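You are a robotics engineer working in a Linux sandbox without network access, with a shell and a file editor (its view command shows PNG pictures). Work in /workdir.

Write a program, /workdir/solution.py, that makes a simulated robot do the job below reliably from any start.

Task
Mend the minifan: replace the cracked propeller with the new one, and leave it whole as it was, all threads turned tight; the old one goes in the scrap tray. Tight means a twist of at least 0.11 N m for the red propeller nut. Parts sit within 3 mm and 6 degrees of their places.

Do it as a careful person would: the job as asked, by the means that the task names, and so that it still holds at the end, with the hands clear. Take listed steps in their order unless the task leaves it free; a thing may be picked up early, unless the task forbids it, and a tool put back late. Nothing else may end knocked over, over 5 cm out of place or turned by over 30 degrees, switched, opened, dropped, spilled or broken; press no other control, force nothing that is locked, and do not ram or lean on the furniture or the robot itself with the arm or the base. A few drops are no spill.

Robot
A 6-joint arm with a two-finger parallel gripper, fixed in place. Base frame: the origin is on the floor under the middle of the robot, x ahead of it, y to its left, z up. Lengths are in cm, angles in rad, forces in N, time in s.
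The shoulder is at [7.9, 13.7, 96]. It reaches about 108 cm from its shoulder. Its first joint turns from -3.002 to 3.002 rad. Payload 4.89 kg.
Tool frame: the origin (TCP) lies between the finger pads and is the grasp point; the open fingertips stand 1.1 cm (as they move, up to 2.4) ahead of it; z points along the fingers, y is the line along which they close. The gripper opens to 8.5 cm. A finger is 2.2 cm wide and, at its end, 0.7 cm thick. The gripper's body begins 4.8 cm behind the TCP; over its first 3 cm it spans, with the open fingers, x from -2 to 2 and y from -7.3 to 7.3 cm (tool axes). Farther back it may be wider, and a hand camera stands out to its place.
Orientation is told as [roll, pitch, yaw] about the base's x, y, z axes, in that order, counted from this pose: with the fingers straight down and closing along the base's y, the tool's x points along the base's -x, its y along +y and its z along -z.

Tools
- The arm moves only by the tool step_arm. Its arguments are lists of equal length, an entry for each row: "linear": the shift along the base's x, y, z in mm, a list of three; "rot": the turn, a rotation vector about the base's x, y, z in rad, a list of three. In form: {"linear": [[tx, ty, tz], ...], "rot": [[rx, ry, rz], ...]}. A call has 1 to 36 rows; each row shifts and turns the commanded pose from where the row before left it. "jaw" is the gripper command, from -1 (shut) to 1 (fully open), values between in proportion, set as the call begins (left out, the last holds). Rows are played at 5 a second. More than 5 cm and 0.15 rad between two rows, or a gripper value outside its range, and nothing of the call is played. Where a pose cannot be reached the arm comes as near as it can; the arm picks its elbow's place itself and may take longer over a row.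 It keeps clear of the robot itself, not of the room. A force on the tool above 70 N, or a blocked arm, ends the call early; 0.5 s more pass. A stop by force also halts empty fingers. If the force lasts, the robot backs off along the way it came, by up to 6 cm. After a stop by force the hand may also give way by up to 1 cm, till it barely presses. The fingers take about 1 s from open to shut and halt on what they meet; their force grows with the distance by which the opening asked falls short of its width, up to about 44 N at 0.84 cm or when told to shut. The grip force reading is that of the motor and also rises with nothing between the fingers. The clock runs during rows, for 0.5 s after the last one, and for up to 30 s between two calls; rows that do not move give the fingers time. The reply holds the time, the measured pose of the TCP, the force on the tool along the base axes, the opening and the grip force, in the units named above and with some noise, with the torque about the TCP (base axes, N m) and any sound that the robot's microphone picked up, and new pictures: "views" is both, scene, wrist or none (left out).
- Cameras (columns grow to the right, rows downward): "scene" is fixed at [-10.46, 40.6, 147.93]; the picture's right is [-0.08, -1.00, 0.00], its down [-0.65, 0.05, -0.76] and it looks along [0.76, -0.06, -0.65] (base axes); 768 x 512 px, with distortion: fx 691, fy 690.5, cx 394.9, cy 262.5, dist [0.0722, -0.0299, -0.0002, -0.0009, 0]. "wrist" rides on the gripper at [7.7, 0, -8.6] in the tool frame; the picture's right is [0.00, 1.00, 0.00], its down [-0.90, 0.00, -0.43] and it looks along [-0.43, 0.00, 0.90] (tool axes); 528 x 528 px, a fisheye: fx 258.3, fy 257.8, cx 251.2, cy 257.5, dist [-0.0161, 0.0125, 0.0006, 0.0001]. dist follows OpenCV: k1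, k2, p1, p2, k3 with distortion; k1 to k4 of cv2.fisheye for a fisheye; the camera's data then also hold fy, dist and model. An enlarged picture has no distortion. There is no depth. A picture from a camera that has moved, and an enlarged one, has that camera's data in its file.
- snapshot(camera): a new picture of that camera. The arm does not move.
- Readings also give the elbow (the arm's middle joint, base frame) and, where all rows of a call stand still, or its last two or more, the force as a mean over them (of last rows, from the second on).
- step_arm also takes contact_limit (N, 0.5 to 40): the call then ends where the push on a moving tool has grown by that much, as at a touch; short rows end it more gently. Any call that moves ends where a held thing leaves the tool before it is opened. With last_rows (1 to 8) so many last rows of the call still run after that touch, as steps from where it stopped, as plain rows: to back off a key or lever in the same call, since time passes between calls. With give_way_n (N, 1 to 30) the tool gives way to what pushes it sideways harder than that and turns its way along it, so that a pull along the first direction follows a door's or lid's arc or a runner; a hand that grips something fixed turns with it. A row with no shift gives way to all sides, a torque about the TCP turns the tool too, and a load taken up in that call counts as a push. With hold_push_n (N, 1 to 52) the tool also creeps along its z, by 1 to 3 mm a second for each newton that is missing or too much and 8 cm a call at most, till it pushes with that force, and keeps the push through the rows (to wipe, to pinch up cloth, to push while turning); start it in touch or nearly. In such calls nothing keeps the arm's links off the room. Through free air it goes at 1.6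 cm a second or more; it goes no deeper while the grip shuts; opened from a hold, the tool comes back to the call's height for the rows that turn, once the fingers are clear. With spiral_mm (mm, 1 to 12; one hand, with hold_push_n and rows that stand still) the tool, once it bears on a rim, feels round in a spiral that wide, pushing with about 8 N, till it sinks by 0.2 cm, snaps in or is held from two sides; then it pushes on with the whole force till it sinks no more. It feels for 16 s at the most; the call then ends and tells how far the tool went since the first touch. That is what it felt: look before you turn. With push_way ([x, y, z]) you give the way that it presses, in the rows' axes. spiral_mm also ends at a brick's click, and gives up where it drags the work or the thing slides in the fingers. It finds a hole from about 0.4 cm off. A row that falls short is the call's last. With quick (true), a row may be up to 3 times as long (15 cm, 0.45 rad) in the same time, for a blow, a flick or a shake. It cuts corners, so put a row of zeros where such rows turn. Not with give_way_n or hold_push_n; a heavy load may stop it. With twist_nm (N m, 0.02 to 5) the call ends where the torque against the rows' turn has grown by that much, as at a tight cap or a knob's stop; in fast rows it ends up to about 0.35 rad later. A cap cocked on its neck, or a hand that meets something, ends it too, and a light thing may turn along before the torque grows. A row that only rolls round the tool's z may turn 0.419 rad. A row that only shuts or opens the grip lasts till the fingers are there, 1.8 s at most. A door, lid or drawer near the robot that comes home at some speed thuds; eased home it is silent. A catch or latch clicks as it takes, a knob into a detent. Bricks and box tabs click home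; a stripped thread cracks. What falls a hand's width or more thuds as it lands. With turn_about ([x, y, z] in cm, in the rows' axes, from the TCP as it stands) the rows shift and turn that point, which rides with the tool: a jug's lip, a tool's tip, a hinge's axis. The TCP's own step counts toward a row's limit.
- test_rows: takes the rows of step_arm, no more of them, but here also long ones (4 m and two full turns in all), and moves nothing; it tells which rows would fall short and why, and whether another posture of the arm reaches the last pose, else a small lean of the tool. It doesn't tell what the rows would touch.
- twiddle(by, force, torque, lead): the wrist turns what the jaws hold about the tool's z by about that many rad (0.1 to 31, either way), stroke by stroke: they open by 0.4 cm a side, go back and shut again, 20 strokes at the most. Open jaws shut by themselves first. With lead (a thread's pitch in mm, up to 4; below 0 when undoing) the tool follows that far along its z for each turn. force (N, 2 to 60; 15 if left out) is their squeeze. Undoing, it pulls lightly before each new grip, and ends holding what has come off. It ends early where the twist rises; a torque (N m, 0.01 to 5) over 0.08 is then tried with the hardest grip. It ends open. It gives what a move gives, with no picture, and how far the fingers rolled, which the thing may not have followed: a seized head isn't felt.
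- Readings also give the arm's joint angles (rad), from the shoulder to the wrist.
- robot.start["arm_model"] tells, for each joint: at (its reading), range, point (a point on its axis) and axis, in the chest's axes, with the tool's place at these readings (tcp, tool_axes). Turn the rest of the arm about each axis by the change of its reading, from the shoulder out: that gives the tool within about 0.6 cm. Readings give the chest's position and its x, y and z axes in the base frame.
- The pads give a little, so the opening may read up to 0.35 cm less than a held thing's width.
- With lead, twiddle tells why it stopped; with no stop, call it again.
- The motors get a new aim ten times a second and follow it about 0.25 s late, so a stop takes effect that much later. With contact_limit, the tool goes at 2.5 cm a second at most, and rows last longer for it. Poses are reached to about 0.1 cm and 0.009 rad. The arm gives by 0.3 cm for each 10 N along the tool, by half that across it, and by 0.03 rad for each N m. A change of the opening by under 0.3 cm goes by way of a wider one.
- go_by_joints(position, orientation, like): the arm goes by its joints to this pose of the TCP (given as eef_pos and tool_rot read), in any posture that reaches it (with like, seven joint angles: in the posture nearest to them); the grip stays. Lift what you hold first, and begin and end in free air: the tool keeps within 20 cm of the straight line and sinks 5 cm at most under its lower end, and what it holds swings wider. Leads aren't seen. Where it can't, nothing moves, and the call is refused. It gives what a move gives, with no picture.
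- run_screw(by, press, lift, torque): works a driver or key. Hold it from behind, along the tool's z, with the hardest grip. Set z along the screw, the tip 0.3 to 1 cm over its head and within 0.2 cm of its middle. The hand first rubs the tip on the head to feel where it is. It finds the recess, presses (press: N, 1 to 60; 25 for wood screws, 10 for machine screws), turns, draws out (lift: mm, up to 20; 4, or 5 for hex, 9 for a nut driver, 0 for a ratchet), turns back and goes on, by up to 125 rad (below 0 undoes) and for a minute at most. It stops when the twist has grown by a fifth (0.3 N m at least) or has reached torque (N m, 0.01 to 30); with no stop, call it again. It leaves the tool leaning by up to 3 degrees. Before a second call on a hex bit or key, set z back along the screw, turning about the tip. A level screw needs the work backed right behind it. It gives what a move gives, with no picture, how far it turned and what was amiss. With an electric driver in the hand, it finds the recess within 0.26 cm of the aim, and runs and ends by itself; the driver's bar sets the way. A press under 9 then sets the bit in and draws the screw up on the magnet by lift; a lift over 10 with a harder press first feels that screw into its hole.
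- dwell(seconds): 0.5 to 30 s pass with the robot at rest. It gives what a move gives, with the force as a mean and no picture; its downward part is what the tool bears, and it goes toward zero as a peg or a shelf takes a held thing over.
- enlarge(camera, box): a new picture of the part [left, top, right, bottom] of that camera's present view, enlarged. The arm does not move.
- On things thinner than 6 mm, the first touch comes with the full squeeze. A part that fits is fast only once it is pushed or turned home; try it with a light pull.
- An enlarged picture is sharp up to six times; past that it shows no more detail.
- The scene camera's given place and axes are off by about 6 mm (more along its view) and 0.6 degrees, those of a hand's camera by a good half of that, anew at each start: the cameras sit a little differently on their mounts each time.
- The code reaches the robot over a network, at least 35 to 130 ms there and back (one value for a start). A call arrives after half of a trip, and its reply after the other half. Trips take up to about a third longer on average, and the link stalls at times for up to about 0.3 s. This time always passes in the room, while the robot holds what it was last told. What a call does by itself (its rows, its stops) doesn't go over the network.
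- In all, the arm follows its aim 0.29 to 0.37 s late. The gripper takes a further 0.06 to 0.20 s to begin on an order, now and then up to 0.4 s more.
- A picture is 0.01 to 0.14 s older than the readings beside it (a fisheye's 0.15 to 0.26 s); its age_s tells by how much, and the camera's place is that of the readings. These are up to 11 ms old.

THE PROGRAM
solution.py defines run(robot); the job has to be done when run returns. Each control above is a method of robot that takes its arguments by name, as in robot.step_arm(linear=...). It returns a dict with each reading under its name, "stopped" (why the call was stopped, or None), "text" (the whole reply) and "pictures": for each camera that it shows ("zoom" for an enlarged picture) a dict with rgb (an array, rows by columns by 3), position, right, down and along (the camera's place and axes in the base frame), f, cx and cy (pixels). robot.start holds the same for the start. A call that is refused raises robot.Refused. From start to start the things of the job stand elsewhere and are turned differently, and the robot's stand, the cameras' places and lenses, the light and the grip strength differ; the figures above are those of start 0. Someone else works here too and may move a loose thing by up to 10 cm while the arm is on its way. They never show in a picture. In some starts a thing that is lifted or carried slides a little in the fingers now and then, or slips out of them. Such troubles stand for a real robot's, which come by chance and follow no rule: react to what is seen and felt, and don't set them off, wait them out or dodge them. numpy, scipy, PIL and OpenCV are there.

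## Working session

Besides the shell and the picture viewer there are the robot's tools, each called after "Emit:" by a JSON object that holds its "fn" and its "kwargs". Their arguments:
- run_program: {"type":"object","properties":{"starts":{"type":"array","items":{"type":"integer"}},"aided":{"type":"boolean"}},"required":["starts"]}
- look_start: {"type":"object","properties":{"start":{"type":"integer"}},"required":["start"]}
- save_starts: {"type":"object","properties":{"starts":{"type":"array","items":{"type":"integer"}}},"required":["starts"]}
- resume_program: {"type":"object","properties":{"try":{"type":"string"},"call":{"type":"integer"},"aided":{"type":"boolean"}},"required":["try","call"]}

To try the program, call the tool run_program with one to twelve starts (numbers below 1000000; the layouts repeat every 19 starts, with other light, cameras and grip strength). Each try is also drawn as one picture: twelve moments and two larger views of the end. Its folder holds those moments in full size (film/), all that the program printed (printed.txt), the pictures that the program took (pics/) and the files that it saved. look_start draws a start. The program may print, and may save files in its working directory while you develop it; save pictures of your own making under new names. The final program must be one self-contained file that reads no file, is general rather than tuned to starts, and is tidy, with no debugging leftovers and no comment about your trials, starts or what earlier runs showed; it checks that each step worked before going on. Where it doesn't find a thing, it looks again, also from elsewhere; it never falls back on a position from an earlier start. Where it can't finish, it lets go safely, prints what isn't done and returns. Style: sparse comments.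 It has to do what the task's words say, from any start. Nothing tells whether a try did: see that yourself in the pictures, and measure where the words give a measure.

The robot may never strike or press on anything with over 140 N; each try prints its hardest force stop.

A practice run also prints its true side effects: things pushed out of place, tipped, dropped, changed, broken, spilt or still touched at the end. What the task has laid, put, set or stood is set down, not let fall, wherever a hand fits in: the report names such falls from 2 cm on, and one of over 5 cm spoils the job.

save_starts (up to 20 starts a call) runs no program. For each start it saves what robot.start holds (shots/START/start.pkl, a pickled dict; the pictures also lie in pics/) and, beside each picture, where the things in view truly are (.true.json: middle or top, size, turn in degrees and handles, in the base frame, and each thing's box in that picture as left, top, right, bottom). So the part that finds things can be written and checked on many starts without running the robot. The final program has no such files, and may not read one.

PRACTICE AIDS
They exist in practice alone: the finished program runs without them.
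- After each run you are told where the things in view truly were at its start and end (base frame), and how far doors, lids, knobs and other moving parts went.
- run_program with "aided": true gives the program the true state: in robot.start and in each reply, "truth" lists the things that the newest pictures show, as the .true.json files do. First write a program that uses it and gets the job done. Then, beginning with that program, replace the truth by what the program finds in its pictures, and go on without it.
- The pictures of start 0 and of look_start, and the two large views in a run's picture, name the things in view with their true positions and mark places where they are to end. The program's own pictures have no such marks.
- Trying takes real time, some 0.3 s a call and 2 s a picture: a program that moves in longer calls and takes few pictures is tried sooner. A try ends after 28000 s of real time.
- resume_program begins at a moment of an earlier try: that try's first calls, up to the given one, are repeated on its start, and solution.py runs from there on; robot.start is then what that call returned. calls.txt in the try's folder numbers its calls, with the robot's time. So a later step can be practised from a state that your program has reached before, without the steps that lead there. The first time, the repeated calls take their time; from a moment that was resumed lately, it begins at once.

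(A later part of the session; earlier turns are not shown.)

Emit:
{"fn": "run_program", "kwargs": {"starts": [500101,511213,522325,533437,544549,555661,566773,577885,588997,600109,611221,622333]}}

```text
start 500101: the program ran to its end; ended at 471 s after 247 calls; force stops 0; side effects: none; picture: runs/039_start500101/film.png
truly, at the start (base frame, cm): new propeller middle [67.7, 43.3, 74.1], turned 141.0 degrees; red propeller nut middle [58.3, 64.0, 84.1], turned -45.0 degrees; small wire guard middle [58.3, 64.0, 85.0], turned -45.0 degrees; cracked propeller middle [58.3, 63.6, 81.9], turned -45.0 degrees; scrap tray top [84.5, 35.0, 73.3], turned -45.0 degrees; desk minifan middle [58.3, 64.0, 78.4], turned -45.0 degrees; repair board middle [61.9, 57.6, 72.4], turned -45.0 degrees
truly, at the end (base frame, cm): new propeller middle [58.2, 64.4, 81.9], turned -165.0 degrees; red propeller nut middle [58.4, 64.1, 84.1], turned 38.0 degrees; small wire guard middle [58.4, 64.1, 85.0], turned -45.0 degrees; cracked propeller middle [84.2, 34.7, 74.5], turned -71.0 degrees; scrap tray top [84.5, 35.0, 73.3], turned -45.0 degrees; desk minifan middle [58.4, 64.1, 78.4], turned -45.0 degrees; repair board middle [61.9, 57.6, 72.4], turned -45.0 degrees; steel parts dish middle [64.3, 81.3, 73.3], turned -45.0 degrees
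truly, parts that move: right table drawer slides from 0 (shut) to 300 (open) mm: 0 at the start, 0 to 0 on the way, 0 at the end; rim ring clip turns from 0 (shut) to 80 (open) degrees: 80 at the start, 80 to 80 on the way, 80 at the end
The minifan is mended.

start 511213: the program ran to its end; ended at 469 s after 246 calls; force stops 0; side effects: none; picture: runs/039_start511213/film.png
truly, at the start (base frame, cm): new propeller middle [72.8, 56.2, 74.1], turned -45.0 degrees; red propeller nut middle [58.3, 71.1, 84.1], turned -45.0 degrees; small wire guard middle [58.3, 71.1, 85.0], turned -45.0 degrees; cracked propeller middle [58.3, 70.7, 81.9], turned -45.0 degrees; scrap tray top [84.5, 42.1, 73.3], turned -45.0 degrees
truly, at the end (base frame, cm): new propeller middle [58.4, 70.7, 81.9], turned -45.0 degrees; red propeller nut middle [58.4, 71.1, 84.1], turned 25.0 degrees; small wire guard middle [58.4, 71.1, 85.0], turned -46.0 degrees; cracked propeller middle [84.3, 41.9, 74.5], turned -76.0 degrees; scrap tray top [84.5, 42.1, 73.3], turned -45.0 degrees; desk minifan middle [58.4, 71.1, 78.4], turned -45.0 degrees; repair board middle [61.9, 64.7, 72.4], turned -45.0 degrees; steel parts dish middle [64.3, 88.4, 73.3], turned -45.0 degrees
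truly, parts that move: left table drawer slides from 0 (shut) to 300 (open) mm: 0 at the start, 0 to 0 on the way, 0 at the end; right table drawer slides from 0 (shut) to 300 (open) mm: 0 at the start, 0 to 0 on the way, 0 at the end; rim ring clip turns from 0 (shut) to 80 (open) degrees: 80 at the start, 80 to 80 on the way, 80 at the end
The minifan is mended.

start 522325: the program ran to its end; ended at 455 s after 245 calls; force stops 0; side effects: none; picture: runs/039_start522325/film.png
truly, at the start (base frame, cm): new propeller middle [72.8, 56.2, 74.1], turned -45.0 degrees; red propeller nut middle [58.3, 71.1, 84.1], turned -45.0 degrees; small wire guard middle [58.3, 71.1, 85.0], turned -45.0 degrees; cracked propeller middle [58.3, 70.7, 81.9], turned -45.0 degrees; scrap tray top [84.5, 42.1, 73.3], turned -45.0 degrees
truly, at the end (base frame, cm): new propeller middle [58.3, 70.6, 81.9], turned -45.0 degrees; red propeller nut middle [58.3, 71.0, 84.1], turned 43.0 degrees; small wire guard middle [58.3, 71.0, 85.0], turned -45.0 degrees; cracked propeller middle [84.3, 41.7, 74.5], turned -65.0 degrees; scrap tray top [84.5, 42.1, 73.3], turned -45.0 degrees; desk minifan middle [58.3, 71.0, 78.4], turned -45.0 degrees; repair board middle [61.9, 64.7, 72.4], turned -45.0 degrees; steel parts dish middle [64.3, 88.4, 73.3], turned -45.0 degrees
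truly, parts that move: left table drawer slides from 0 (shut) to 300 (open) mm: 0 at the start, 0 to 0 on the way, 0 at the end; right table drawer slides from 0 (shut) to 300 (open) mm: 0 at the start, 0 to 0 on the way, 0 at the end; rim ring clip turns from 0 (shut) to 80 (open) degrees: 80 at the start, 80 to 80 on the way, 80 at the end
The minifan is mended.

start 533437: the program ran to its end; ended at 483 s after 248 calls; force stops 0; side effects: none; picture: runs/039_start533437/film.png
truly, at the start (base frame, cm): new propeller middle [70.3, 55.0, 74.1], turned 122.0 degrees; red propeller nut middle [58.3, 71.1, 84.1], turned -45.0 degrees; small wire guard middle [58.3, 71.1, 85.0], turned -45.0 degrees; cracked propeller middle [58.2, 70.7, 81.9], turned -45.0 degrees; scrap tray top [84.5, 42.1, 73.3], turned -45.0 degrees
truly, at the end (base frame, cm): new propeller middle [58.7, 71.2, 81.9], turned 74.0 degrees; red propeller nut middle [58.3, 71.1, 84.1], turned 40.0 degrees; small wire guard middle [58.3, 71.1, 85.0], turned -46.0 degrees; cracked propeller middle [84.2, 41.8, 74.5], turned -70.0 degrees; scrap tray top [84.5, 42.1, 73.3], turned -45.0 degrees; desk minifan middle [58.3, 71.1, 78.4], turned -45.0 degrees; repair board middle [61.8, 64.7, 72.4], turned -45.0 degrees; steel parts dish middle [64.3, 88.4, 73.3], turned -45.0 degrees
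truly, parts that move: left table drawer slides from 0 (shut) to 300 (open) mm: 0 at the start, 0 to 0 on the way, 0 at the end; right table drawer slides from 0 (shut) to 300 (open) mm: 0 at the start, 0 to 0 on the way, 0 at the end; rim ring clip turns from 0 (shut) to 80 (open) degrees: 80 at the start, 80 to 80 on the way, 80 at the end
The minifan is mended.

start 544549: the program ran to its end; ended at 520 s after 260 calls; force stops 0; side effects: none; picture: runs/039_start544549/film.png
truly, at the start (base frame, cm): new propeller middle [76.3, 52.7, 74.1], turned -45.0 degrees; red propeller nut middle [61.9, 67.5, 84.1], turned -45.0 degrees; small wire guard middle [61.9, 67.5, 85.0], turned -45.0 degrees; cracked propeller middle [61.8, 67.2, 81.9], turned -45.0 degrees; scrap tray top [88.0, 38.5, 73.3], turned -45.0 degrees
truly, at the end (base frame, cm): new propeller middle [61.6, 67.9, 81.9], turned -166.0 degrees; red propeller nut middle [61.9, 67.6, 84.1], turned 34.0 degrees; small wire guard middle [61.9, 67.6, 85.0], turned -45.0 degrees; cracked propeller middle [87.8, 38.3, 74.5], turned -69.0 degrees; scrap tray top [88.0, 38.6, 73.3], turned -45.0 degrees; desk minifan middle [61.9, 67.6, 78.4], turned -45.0 degrees; repair board middle [65.4, 61.2, 72.4], turned -45.0 degrees; steel parts dish middle [67.9, 84.9, 73.3], turned -45.0 degrees
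truly, parts that move: left table drawer slides from 0 (shut) to 300 (open) mm: 0 at the start, 0 to 0 on the way, 0 at the end; right table drawer slides from 0 (shut) to 300 (open) mm: 0 at the start, 0 to 0 on the way, 0 at the end; rim ring clip turns from 0 (shut) to 80 (open) degrees: 80 at the start, 80 to 80 on the way, 80 at the end
Trying again: the new propeller is not where it was.
The minifan is mended.

start 555661: the program ran to its end; ended at 479 s after 245 calls; force stops 0; side effects: none; picture: runs/039_start555661/film.png
truly, at the start (base frame, cm): new propeller middle [61.9, 38.9, 74.1], turned 155.0 degrees; red propeller nut middle [51.3, 56.9, 84.1], turned -45.0 degrees; small wire guard middle [51.3, 56.9, 85.0], turned -45.0 degrees; cracked propeller middle [51.2, 56.5, 81.9], turned -45.0 degrees; scrap tray top [77.4, 27.9, 73.3], turned -45.0 degrees
truly, at the end (base frame, cm): new propeller middle [51.1, 57.2, 81.9], turned -165.0 degrees; red propeller nut middle [51.4, 57.0, 84.1], turned 42.0 degrees; small wire guard middle [51.4, 57.0, 85.0], turned -44.0 degrees; cracked propeller middle [77.3, 27.6, 74.5], turned -74.0 degrees; scrap tray top [77.5, 27.9, 73.3], turned -45.0 degrees; desk minifan middle [51.4, 57.0, 78.4], turned -45.0 degrees; repair board middle [54.8, 50.6, 72.4], turned -45.0 degrees; steel parts dish middle [57.3, 74.2, 73.3], turned -45.0 degrees
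truly, parts that move: left table drawer slides from 0 (shut) to 300 (open) mm: 0 at the start, 0 to 0 on the way, 0 at the end; right table drawer slides from 0 (shut) to 300 (open) mm: 0 at the start, 0 to 0 on the way, 0 at the end; rim ring clip turns from 0 (shut) to 80 (open) degrees: 80 at the start, 80 to 80 on the way, 80 at the end
The minifan is mended.

start 566773: the program ran to its end; ended at 502 s after 260 calls; force stops 0; side effects: none; picture: runs/039_start566773/film.png
truly, at the start (base frame, cm): new propeller middle [69.1, 51.1, 74.1], turned 127.0 degrees; red propeller nut middle [58.3, 71.1, 84.1], turned -45.0 degrees; small wire guard middle [58.3, 71.1, 85.0], turned -45.0 degrees; cracked propeller middle [58.3, 70.7, 81.9], turned -45.0 degrees; scrap tray top [84.5, 42.1, 73.3], turned -45.0 degrees; desk minifan middle [58.3, 71.1, 78.4], turned -45.0 degrees
truly, at the end (base frame, cm): new propeller middle [58.0, 71.3, 81.9], turned -164.0 degrees; red propeller nut middle [58.3, 71.1, 84.1], turned 36.0 degrees; small wire guard middle [58.3, 71.1, 85.0], turned -45.0 degrees; cracked propeller middle [84.4, 41.9, 74.5], turned -73.0 degrees; scrap tray top [84.5, 42.1, 73.3], turned -45.0 degrees; desk minifan middle [58.3, 71.1, 78.4], turned -45.0 degrees; repair board middle [61.9, 64.7, 72.4], turned -45.0 degrees; steel parts dish middle [64.3, 88.4, 73.3], turned -45.0 degrees
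truly, parts that move: right table drawer slides from 0 (shut) to 300 (open) mm: 0 at the start, 0 to 0 on the way, 0 at the end; rim ring clip turns from 0 (shut) to 80 (open) degrees: 80 at the start, 80 to 80 on the way, 80 at the end
Trying again: the new propeller is not where it was.
The minifan is mended.

start 577885: the program ran to its end; ended at 480 s after 244 calls; force stops 0; side effects: none; picture: runs/039_start577885/film.png
truly, at the start (base frame, cm): new propeller middle [63.4, 45.7, 74.1], turned -34.0 degrees; red propeller nut middle [47.7, 60.5, 84.1], turned -45.0 degrees; small wire guard middle [47.7, 60.5, 85.0], turned -45.0 degrees; cracked propeller middle [47.6, 60.1, 81.9], turned -45.0 degrees; scrap tray top [73.9, 31.5, 73.3], turned -45.0 degrees; scrap tray middle [73.9, 31.5, 74.0], turned -45.0 degrees
truly, at the end (base frame, cm): new propeller middle [47.7, 60.2, 81.9], turned -45.0 degrees; red propeller nut middle [47.7, 60.6, 84.1], turned 43.0 degrees; small wire guard middle [47.7, 60.6, 85.0], turned -44.0 degrees; cracked propeller middle [73.5, 31.4, 74.5], turned -75.0 degrees; scrap tray top [73.9, 31.5, 73.3], turned -45.0 degrees; desk minifan middle [47.7, 60.6, 78.4], turned -45.0 degrees; repair board middle [51.2, 54.1, 72.4], turned -45.0 degrees; steel parts dish middle [53.7, 77.8, 73.3], turned -45.0 degrees
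truly, parts that move: right table drawer slides from 0 (shut) to 300 (open) mm: 0 at the start, 0 to 0 on the way, 0 at the end; rim ring clip turns from 0 (shut) to 80 (open) degrees: 80 at the start, 80 to 80 on the way, 80 at the end
The minifan is mended.

start 588997: the program ran to its end; ended at 492 s after 255 calls; force stops 0; side effects: none; picture: runs/039_start588997/film.png
truly, at the start (base frame, cm): new propeller middle [65.7, 49.1, 74.1], turned -45.0 degrees; red propeller nut middle [51.3, 64.0, 84.1], turned -45.0 degrees; small wire guard middle [51.3, 64.0, 85.0], turned -45.0 degrees; cracked propeller middle [51.2, 63.6, 81.9], turned -45.0 degrees; scrap tray top [77.4, 35.0, 73.3], turned -45.0 degrees; scrap tray middle [77.4, 35.0, 74.0], turned -45.0 degrees
truly, at the end (base frame, cm): new propeller middle [51.2, 63.6, 81.9], turned -44.0 degrees; red propeller nut middle [51.3, 64.0, 84.1], turned 53.0 degrees; small wire guard middle [51.3, 64.0, 85.0], turned -44.0 degrees; cracked propeller middle [77.1, 34.6, 74.5], turned -73.0 degrees; scrap tray top [77.4, 35.0, 73.3], turned -45.0 degrees; desk minifan middle [51.3, 64.0, 78.4], turned -45.0 degrees; repair board middle [54.8, 57.6, 72.4], turned -45.0 degrees; steel parts dish middle [57.3, 81.3, 73.3], turned -45.0 degrees
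truly, parts that move: right table drawer slides from 0 (shut) to 300 (open) mm: 0 at the start, 0 to 0 on the way, 0 at the end; rim ring clip turns from 0 (shut) to 80 (open) degrees: 80 at the start, 80 to 80 on the way, 80 at the end
Trying again: the nut is not where it was.
The minifan is mended.

start 600109: the program ran to its end; ended at 456 s after 243 calls; force stops 0; side effects: none; picture: runs/039_start600109/film.png
truly, at the start (base frame, cm): new propeller middle [71.2, 41.6, 74.1], turned -25.0 degrees; red propeller nut middle [58.3, 56.9, 84.1], turned -45.0 degrees; small wire guard middle [58.3, 56.9, 85.0], turned -45.0 degrees; cracked propeller middle [58.3, 56.5, 81.9], turned -45.0 degrees; scrap tray top [84.5, 27.9, 73.3], turned -45.0 degrees
truly, at the end (base frame, cm): new propeller middle [58.3, 56.6, 81.9], turned -45.0 degrees; red propeller nut middle [58.4, 57.0, 84.1], turned 36.0 degrees; small wire guard middle [58.4, 57.0, 85.0], turned -50.0 degrees; cracked propeller middle [84.3, 27.7, 74.5], turned -72.0 degrees; scrap tray top [84.5, 28.0, 73.3], turned -45.0 degrees; desk minifan middle [58.4, 57.0, 78.4], turned -45.0 degrees; repair board middle [61.9, 50.6, 72.4], turned -45.0 degrees; steel parts dish middle [64.3, 74.2, 73.3], turned -45.0 degrees
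truly, parts that move: left table drawer slides from 0 (shut) to 300 (open) mm: 0 at the start, 0 to 0 on the way, 0 at the end; right table drawer slides from 0 (shut) to 300 (open) mm: 0 at the start, 0 to 0 on the way, 0 at the end; rim ring clip turns from 0 (shut) to 80 (open) degrees: 80 at the start, 80 to 80 on the way, 80 at the end
The minifan is mended.

start 611221: the program ran to its end; ended at 481 s after 248 calls; force stops 0; side effects: none; picture: runs/039_start611221/film.png
truly, at the start (base frame, cm): new propeller middle [64.8, 63.1, 74.1], turned 29.0 degrees; red propeller nut middle [51.3, 78.1, 84.1], turned -45.0 degrees; small wire guard middle [51.3, 78.1, 85.0], turned -45.0 degrees; cracked propeller middle [51.2, 77.8, 81.9], turned -45.0 degrees; scrap tray top [77.4, 49.1, 73.3], turned -45.0 degrees
truly, at the end (base frame, cm): new propeller middle [51.6, 78.3, 81.9], turned 74.0 degrees; red propeller nut middle [51.2, 78.2, 84.1], turned 42.0 degrees; small wire guard middle [51.2, 78.2, 85.0], turned -45.0 degrees; cracked propeller middle [77.1, 48.9, 74.5], turned -71.0 degrees; scrap tray top [77.4, 49.2, 73.3], turned -45.0 degrees; desk minifan middle [51.2, 78.2, 78.4], turned -45.0 degrees; repair board middle [54.8, 71.8, 72.4], turned -45.0 degrees; steel parts dish middle [57.3, 95.5, 73.3], turned -45.0 degrees
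truly, parts that move: left table drawer slides from 0 (shut) to 300 (open) mm: 0 at the start, 0 to 0 on the way, 0 at the end; right table drawer slides from 0 (shut) to 300 (open) mm: 0 at the start, 0 to 0 on the way, 0 at the end; rim ring clip turns from 0 (shut) to 80 (open) degrees: 80 at the start, 80 to 80 on the way, 80 at the end
The minifan is mended.

start 622333: the program ran to its end; ended at 488 s after 258 calls; force stops 0; side effects: none; picture: runs/039_start622333/film.png
truly, at the start (base frame, cm): new propeller middle [58.6, 49.1, 74.1], turned -45.0 degrees; red propeller nut middle [44.2, 64.0, 84.1], turned -45.0 degrees; small wire guard middle [44.2, 64.0, 85.0], turned -45.0 degrees; cracked propeller middle [44.1, 63.6, 81.9], turned -45.0 degrees; scrap tray top [70.4, 35.0, 73.3], turned -45.0 degrees; scrap tray middle [70.4, 35.0, 74.0], turned -45.0 degrees
truly, at the end (base frame, cm): new propeller middle [44.1, 63.6, 81.9], turned -44.0 degrees; red propeller nut middle [44.2, 64.0, 84.1], turned 36.0 degrees; small wire guard middle [44.2, 64.0, 85.0], turned -44.0 degrees; cracked propeller middle [70.1, 34.7, 74.5], turned -76.0 degrees; scrap tray top [70.4, 35.0, 73.3], turned -45.0 degrees; desk minifan middle [44.2, 64.0, 78.4], turned -45.0 degrees; repair board middle [47.7, 57.6, 72.4], turned -45.0 degrees; steel parts dish middle [50.2, 81.3, 73.3], turned -45.0 degrees
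truly, parts that move: left table drawer slides from 0 (shut) to 300 (open) mm: 0 at the start, 0 to 0 on the way, 0 at the end; right table drawer slides from 0 (shut) to 300 (open) mm: 0 at the start, 0 to 0 on the way, 0 at the end; rim ring clip turns from 0 (shut) to 80 (open) degrees: 80 at the start, 80 to 80 on the way, 80 at the end
Trying again: the guard is not where it was.
The minifan is mended.
```

```bash
cd /workdir; python - <<'E'
import cv2,glob,numpy as np
ims=[]
for d in sorted(glob.glob('runs/039_*')):
    f=cv2.imread(d+'/film.png'); i=cv2.resize(f[600:1000,20:620],(510,340)); cv2.putText(i,d[9:],(4,18),0,.6,(0,255,255),2); ims.append(i)
cv2.imwrite('/tmp/m1.png',np.vstack([np.hstack(ims[k:k+3]) for k in range(0,12,3)]))
E
cmp solution.py runs/039_start622333/solution.py && echo "delivered file = file that was run"; grep -cE "open\(|pickle|truth|imwrite" solution.py
```

```text
delivered file = file that was run
0
```

View /tmp/m1.png

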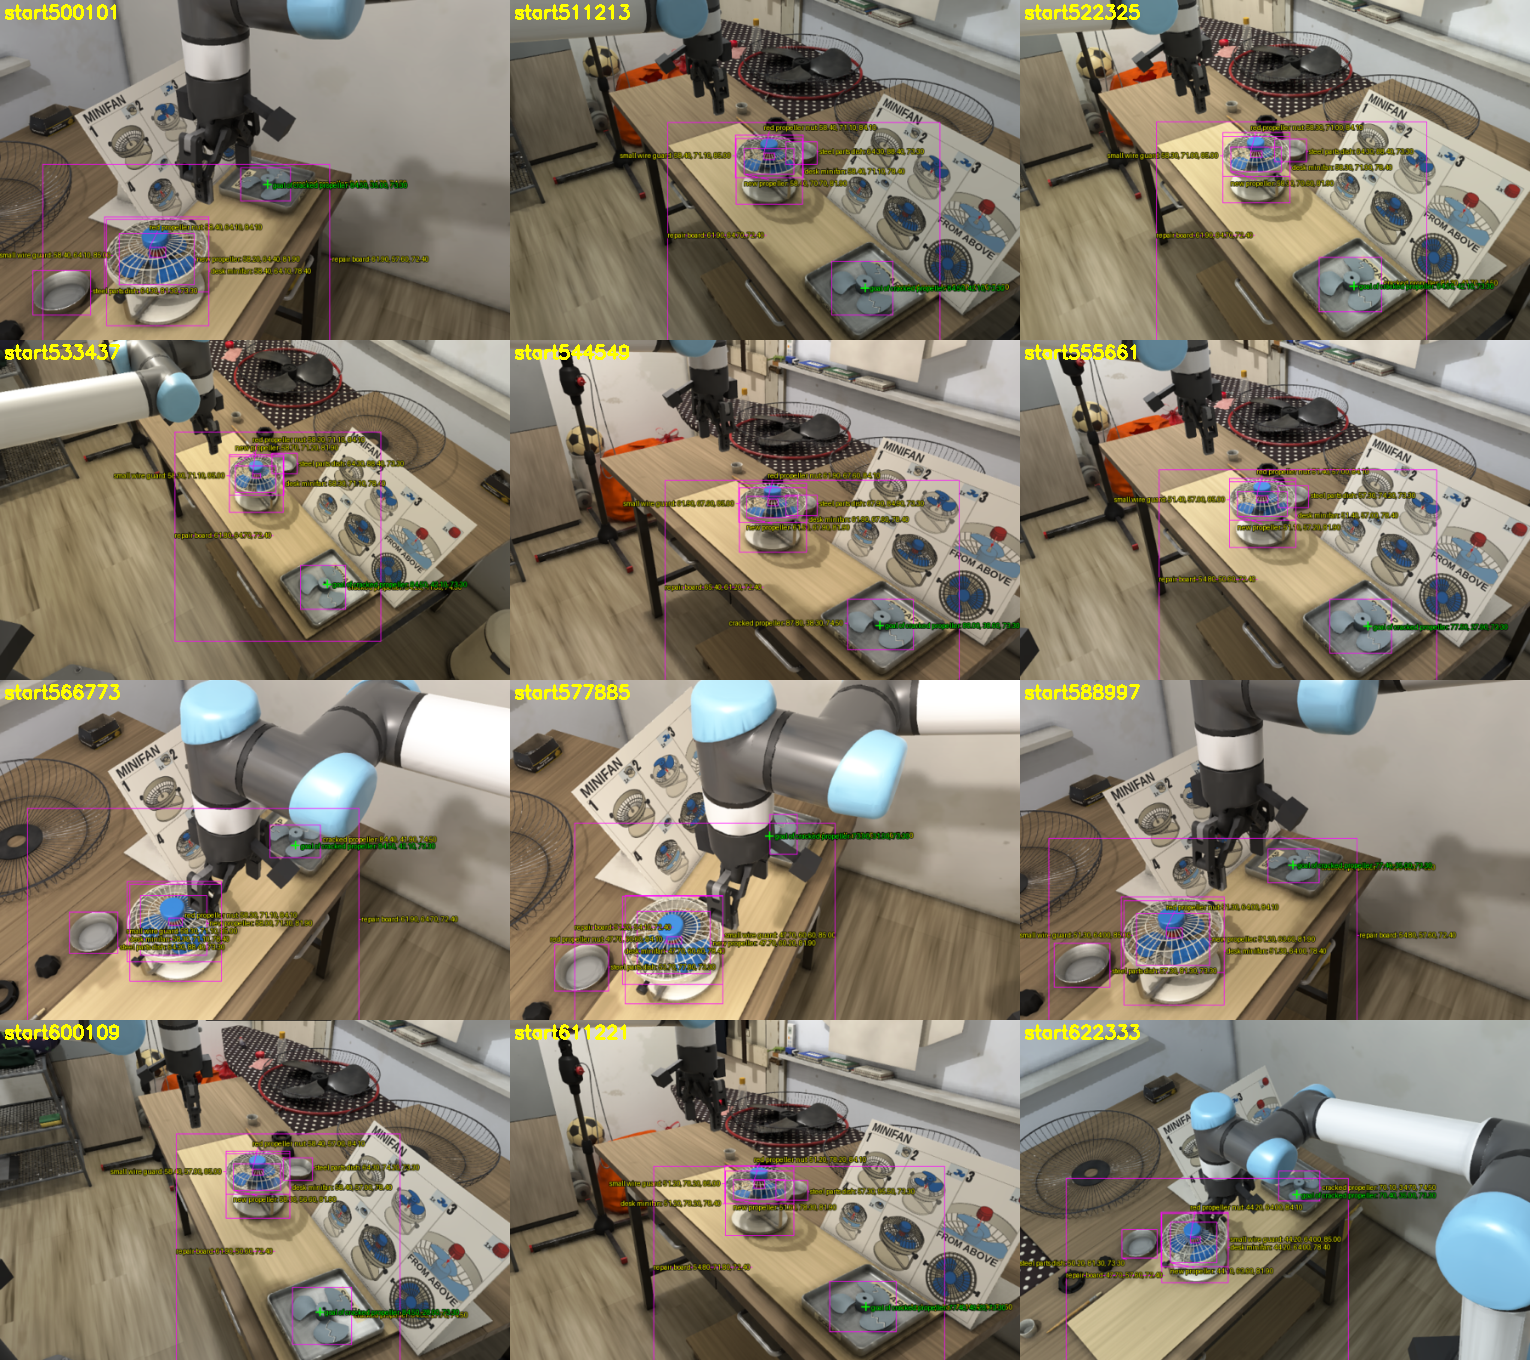

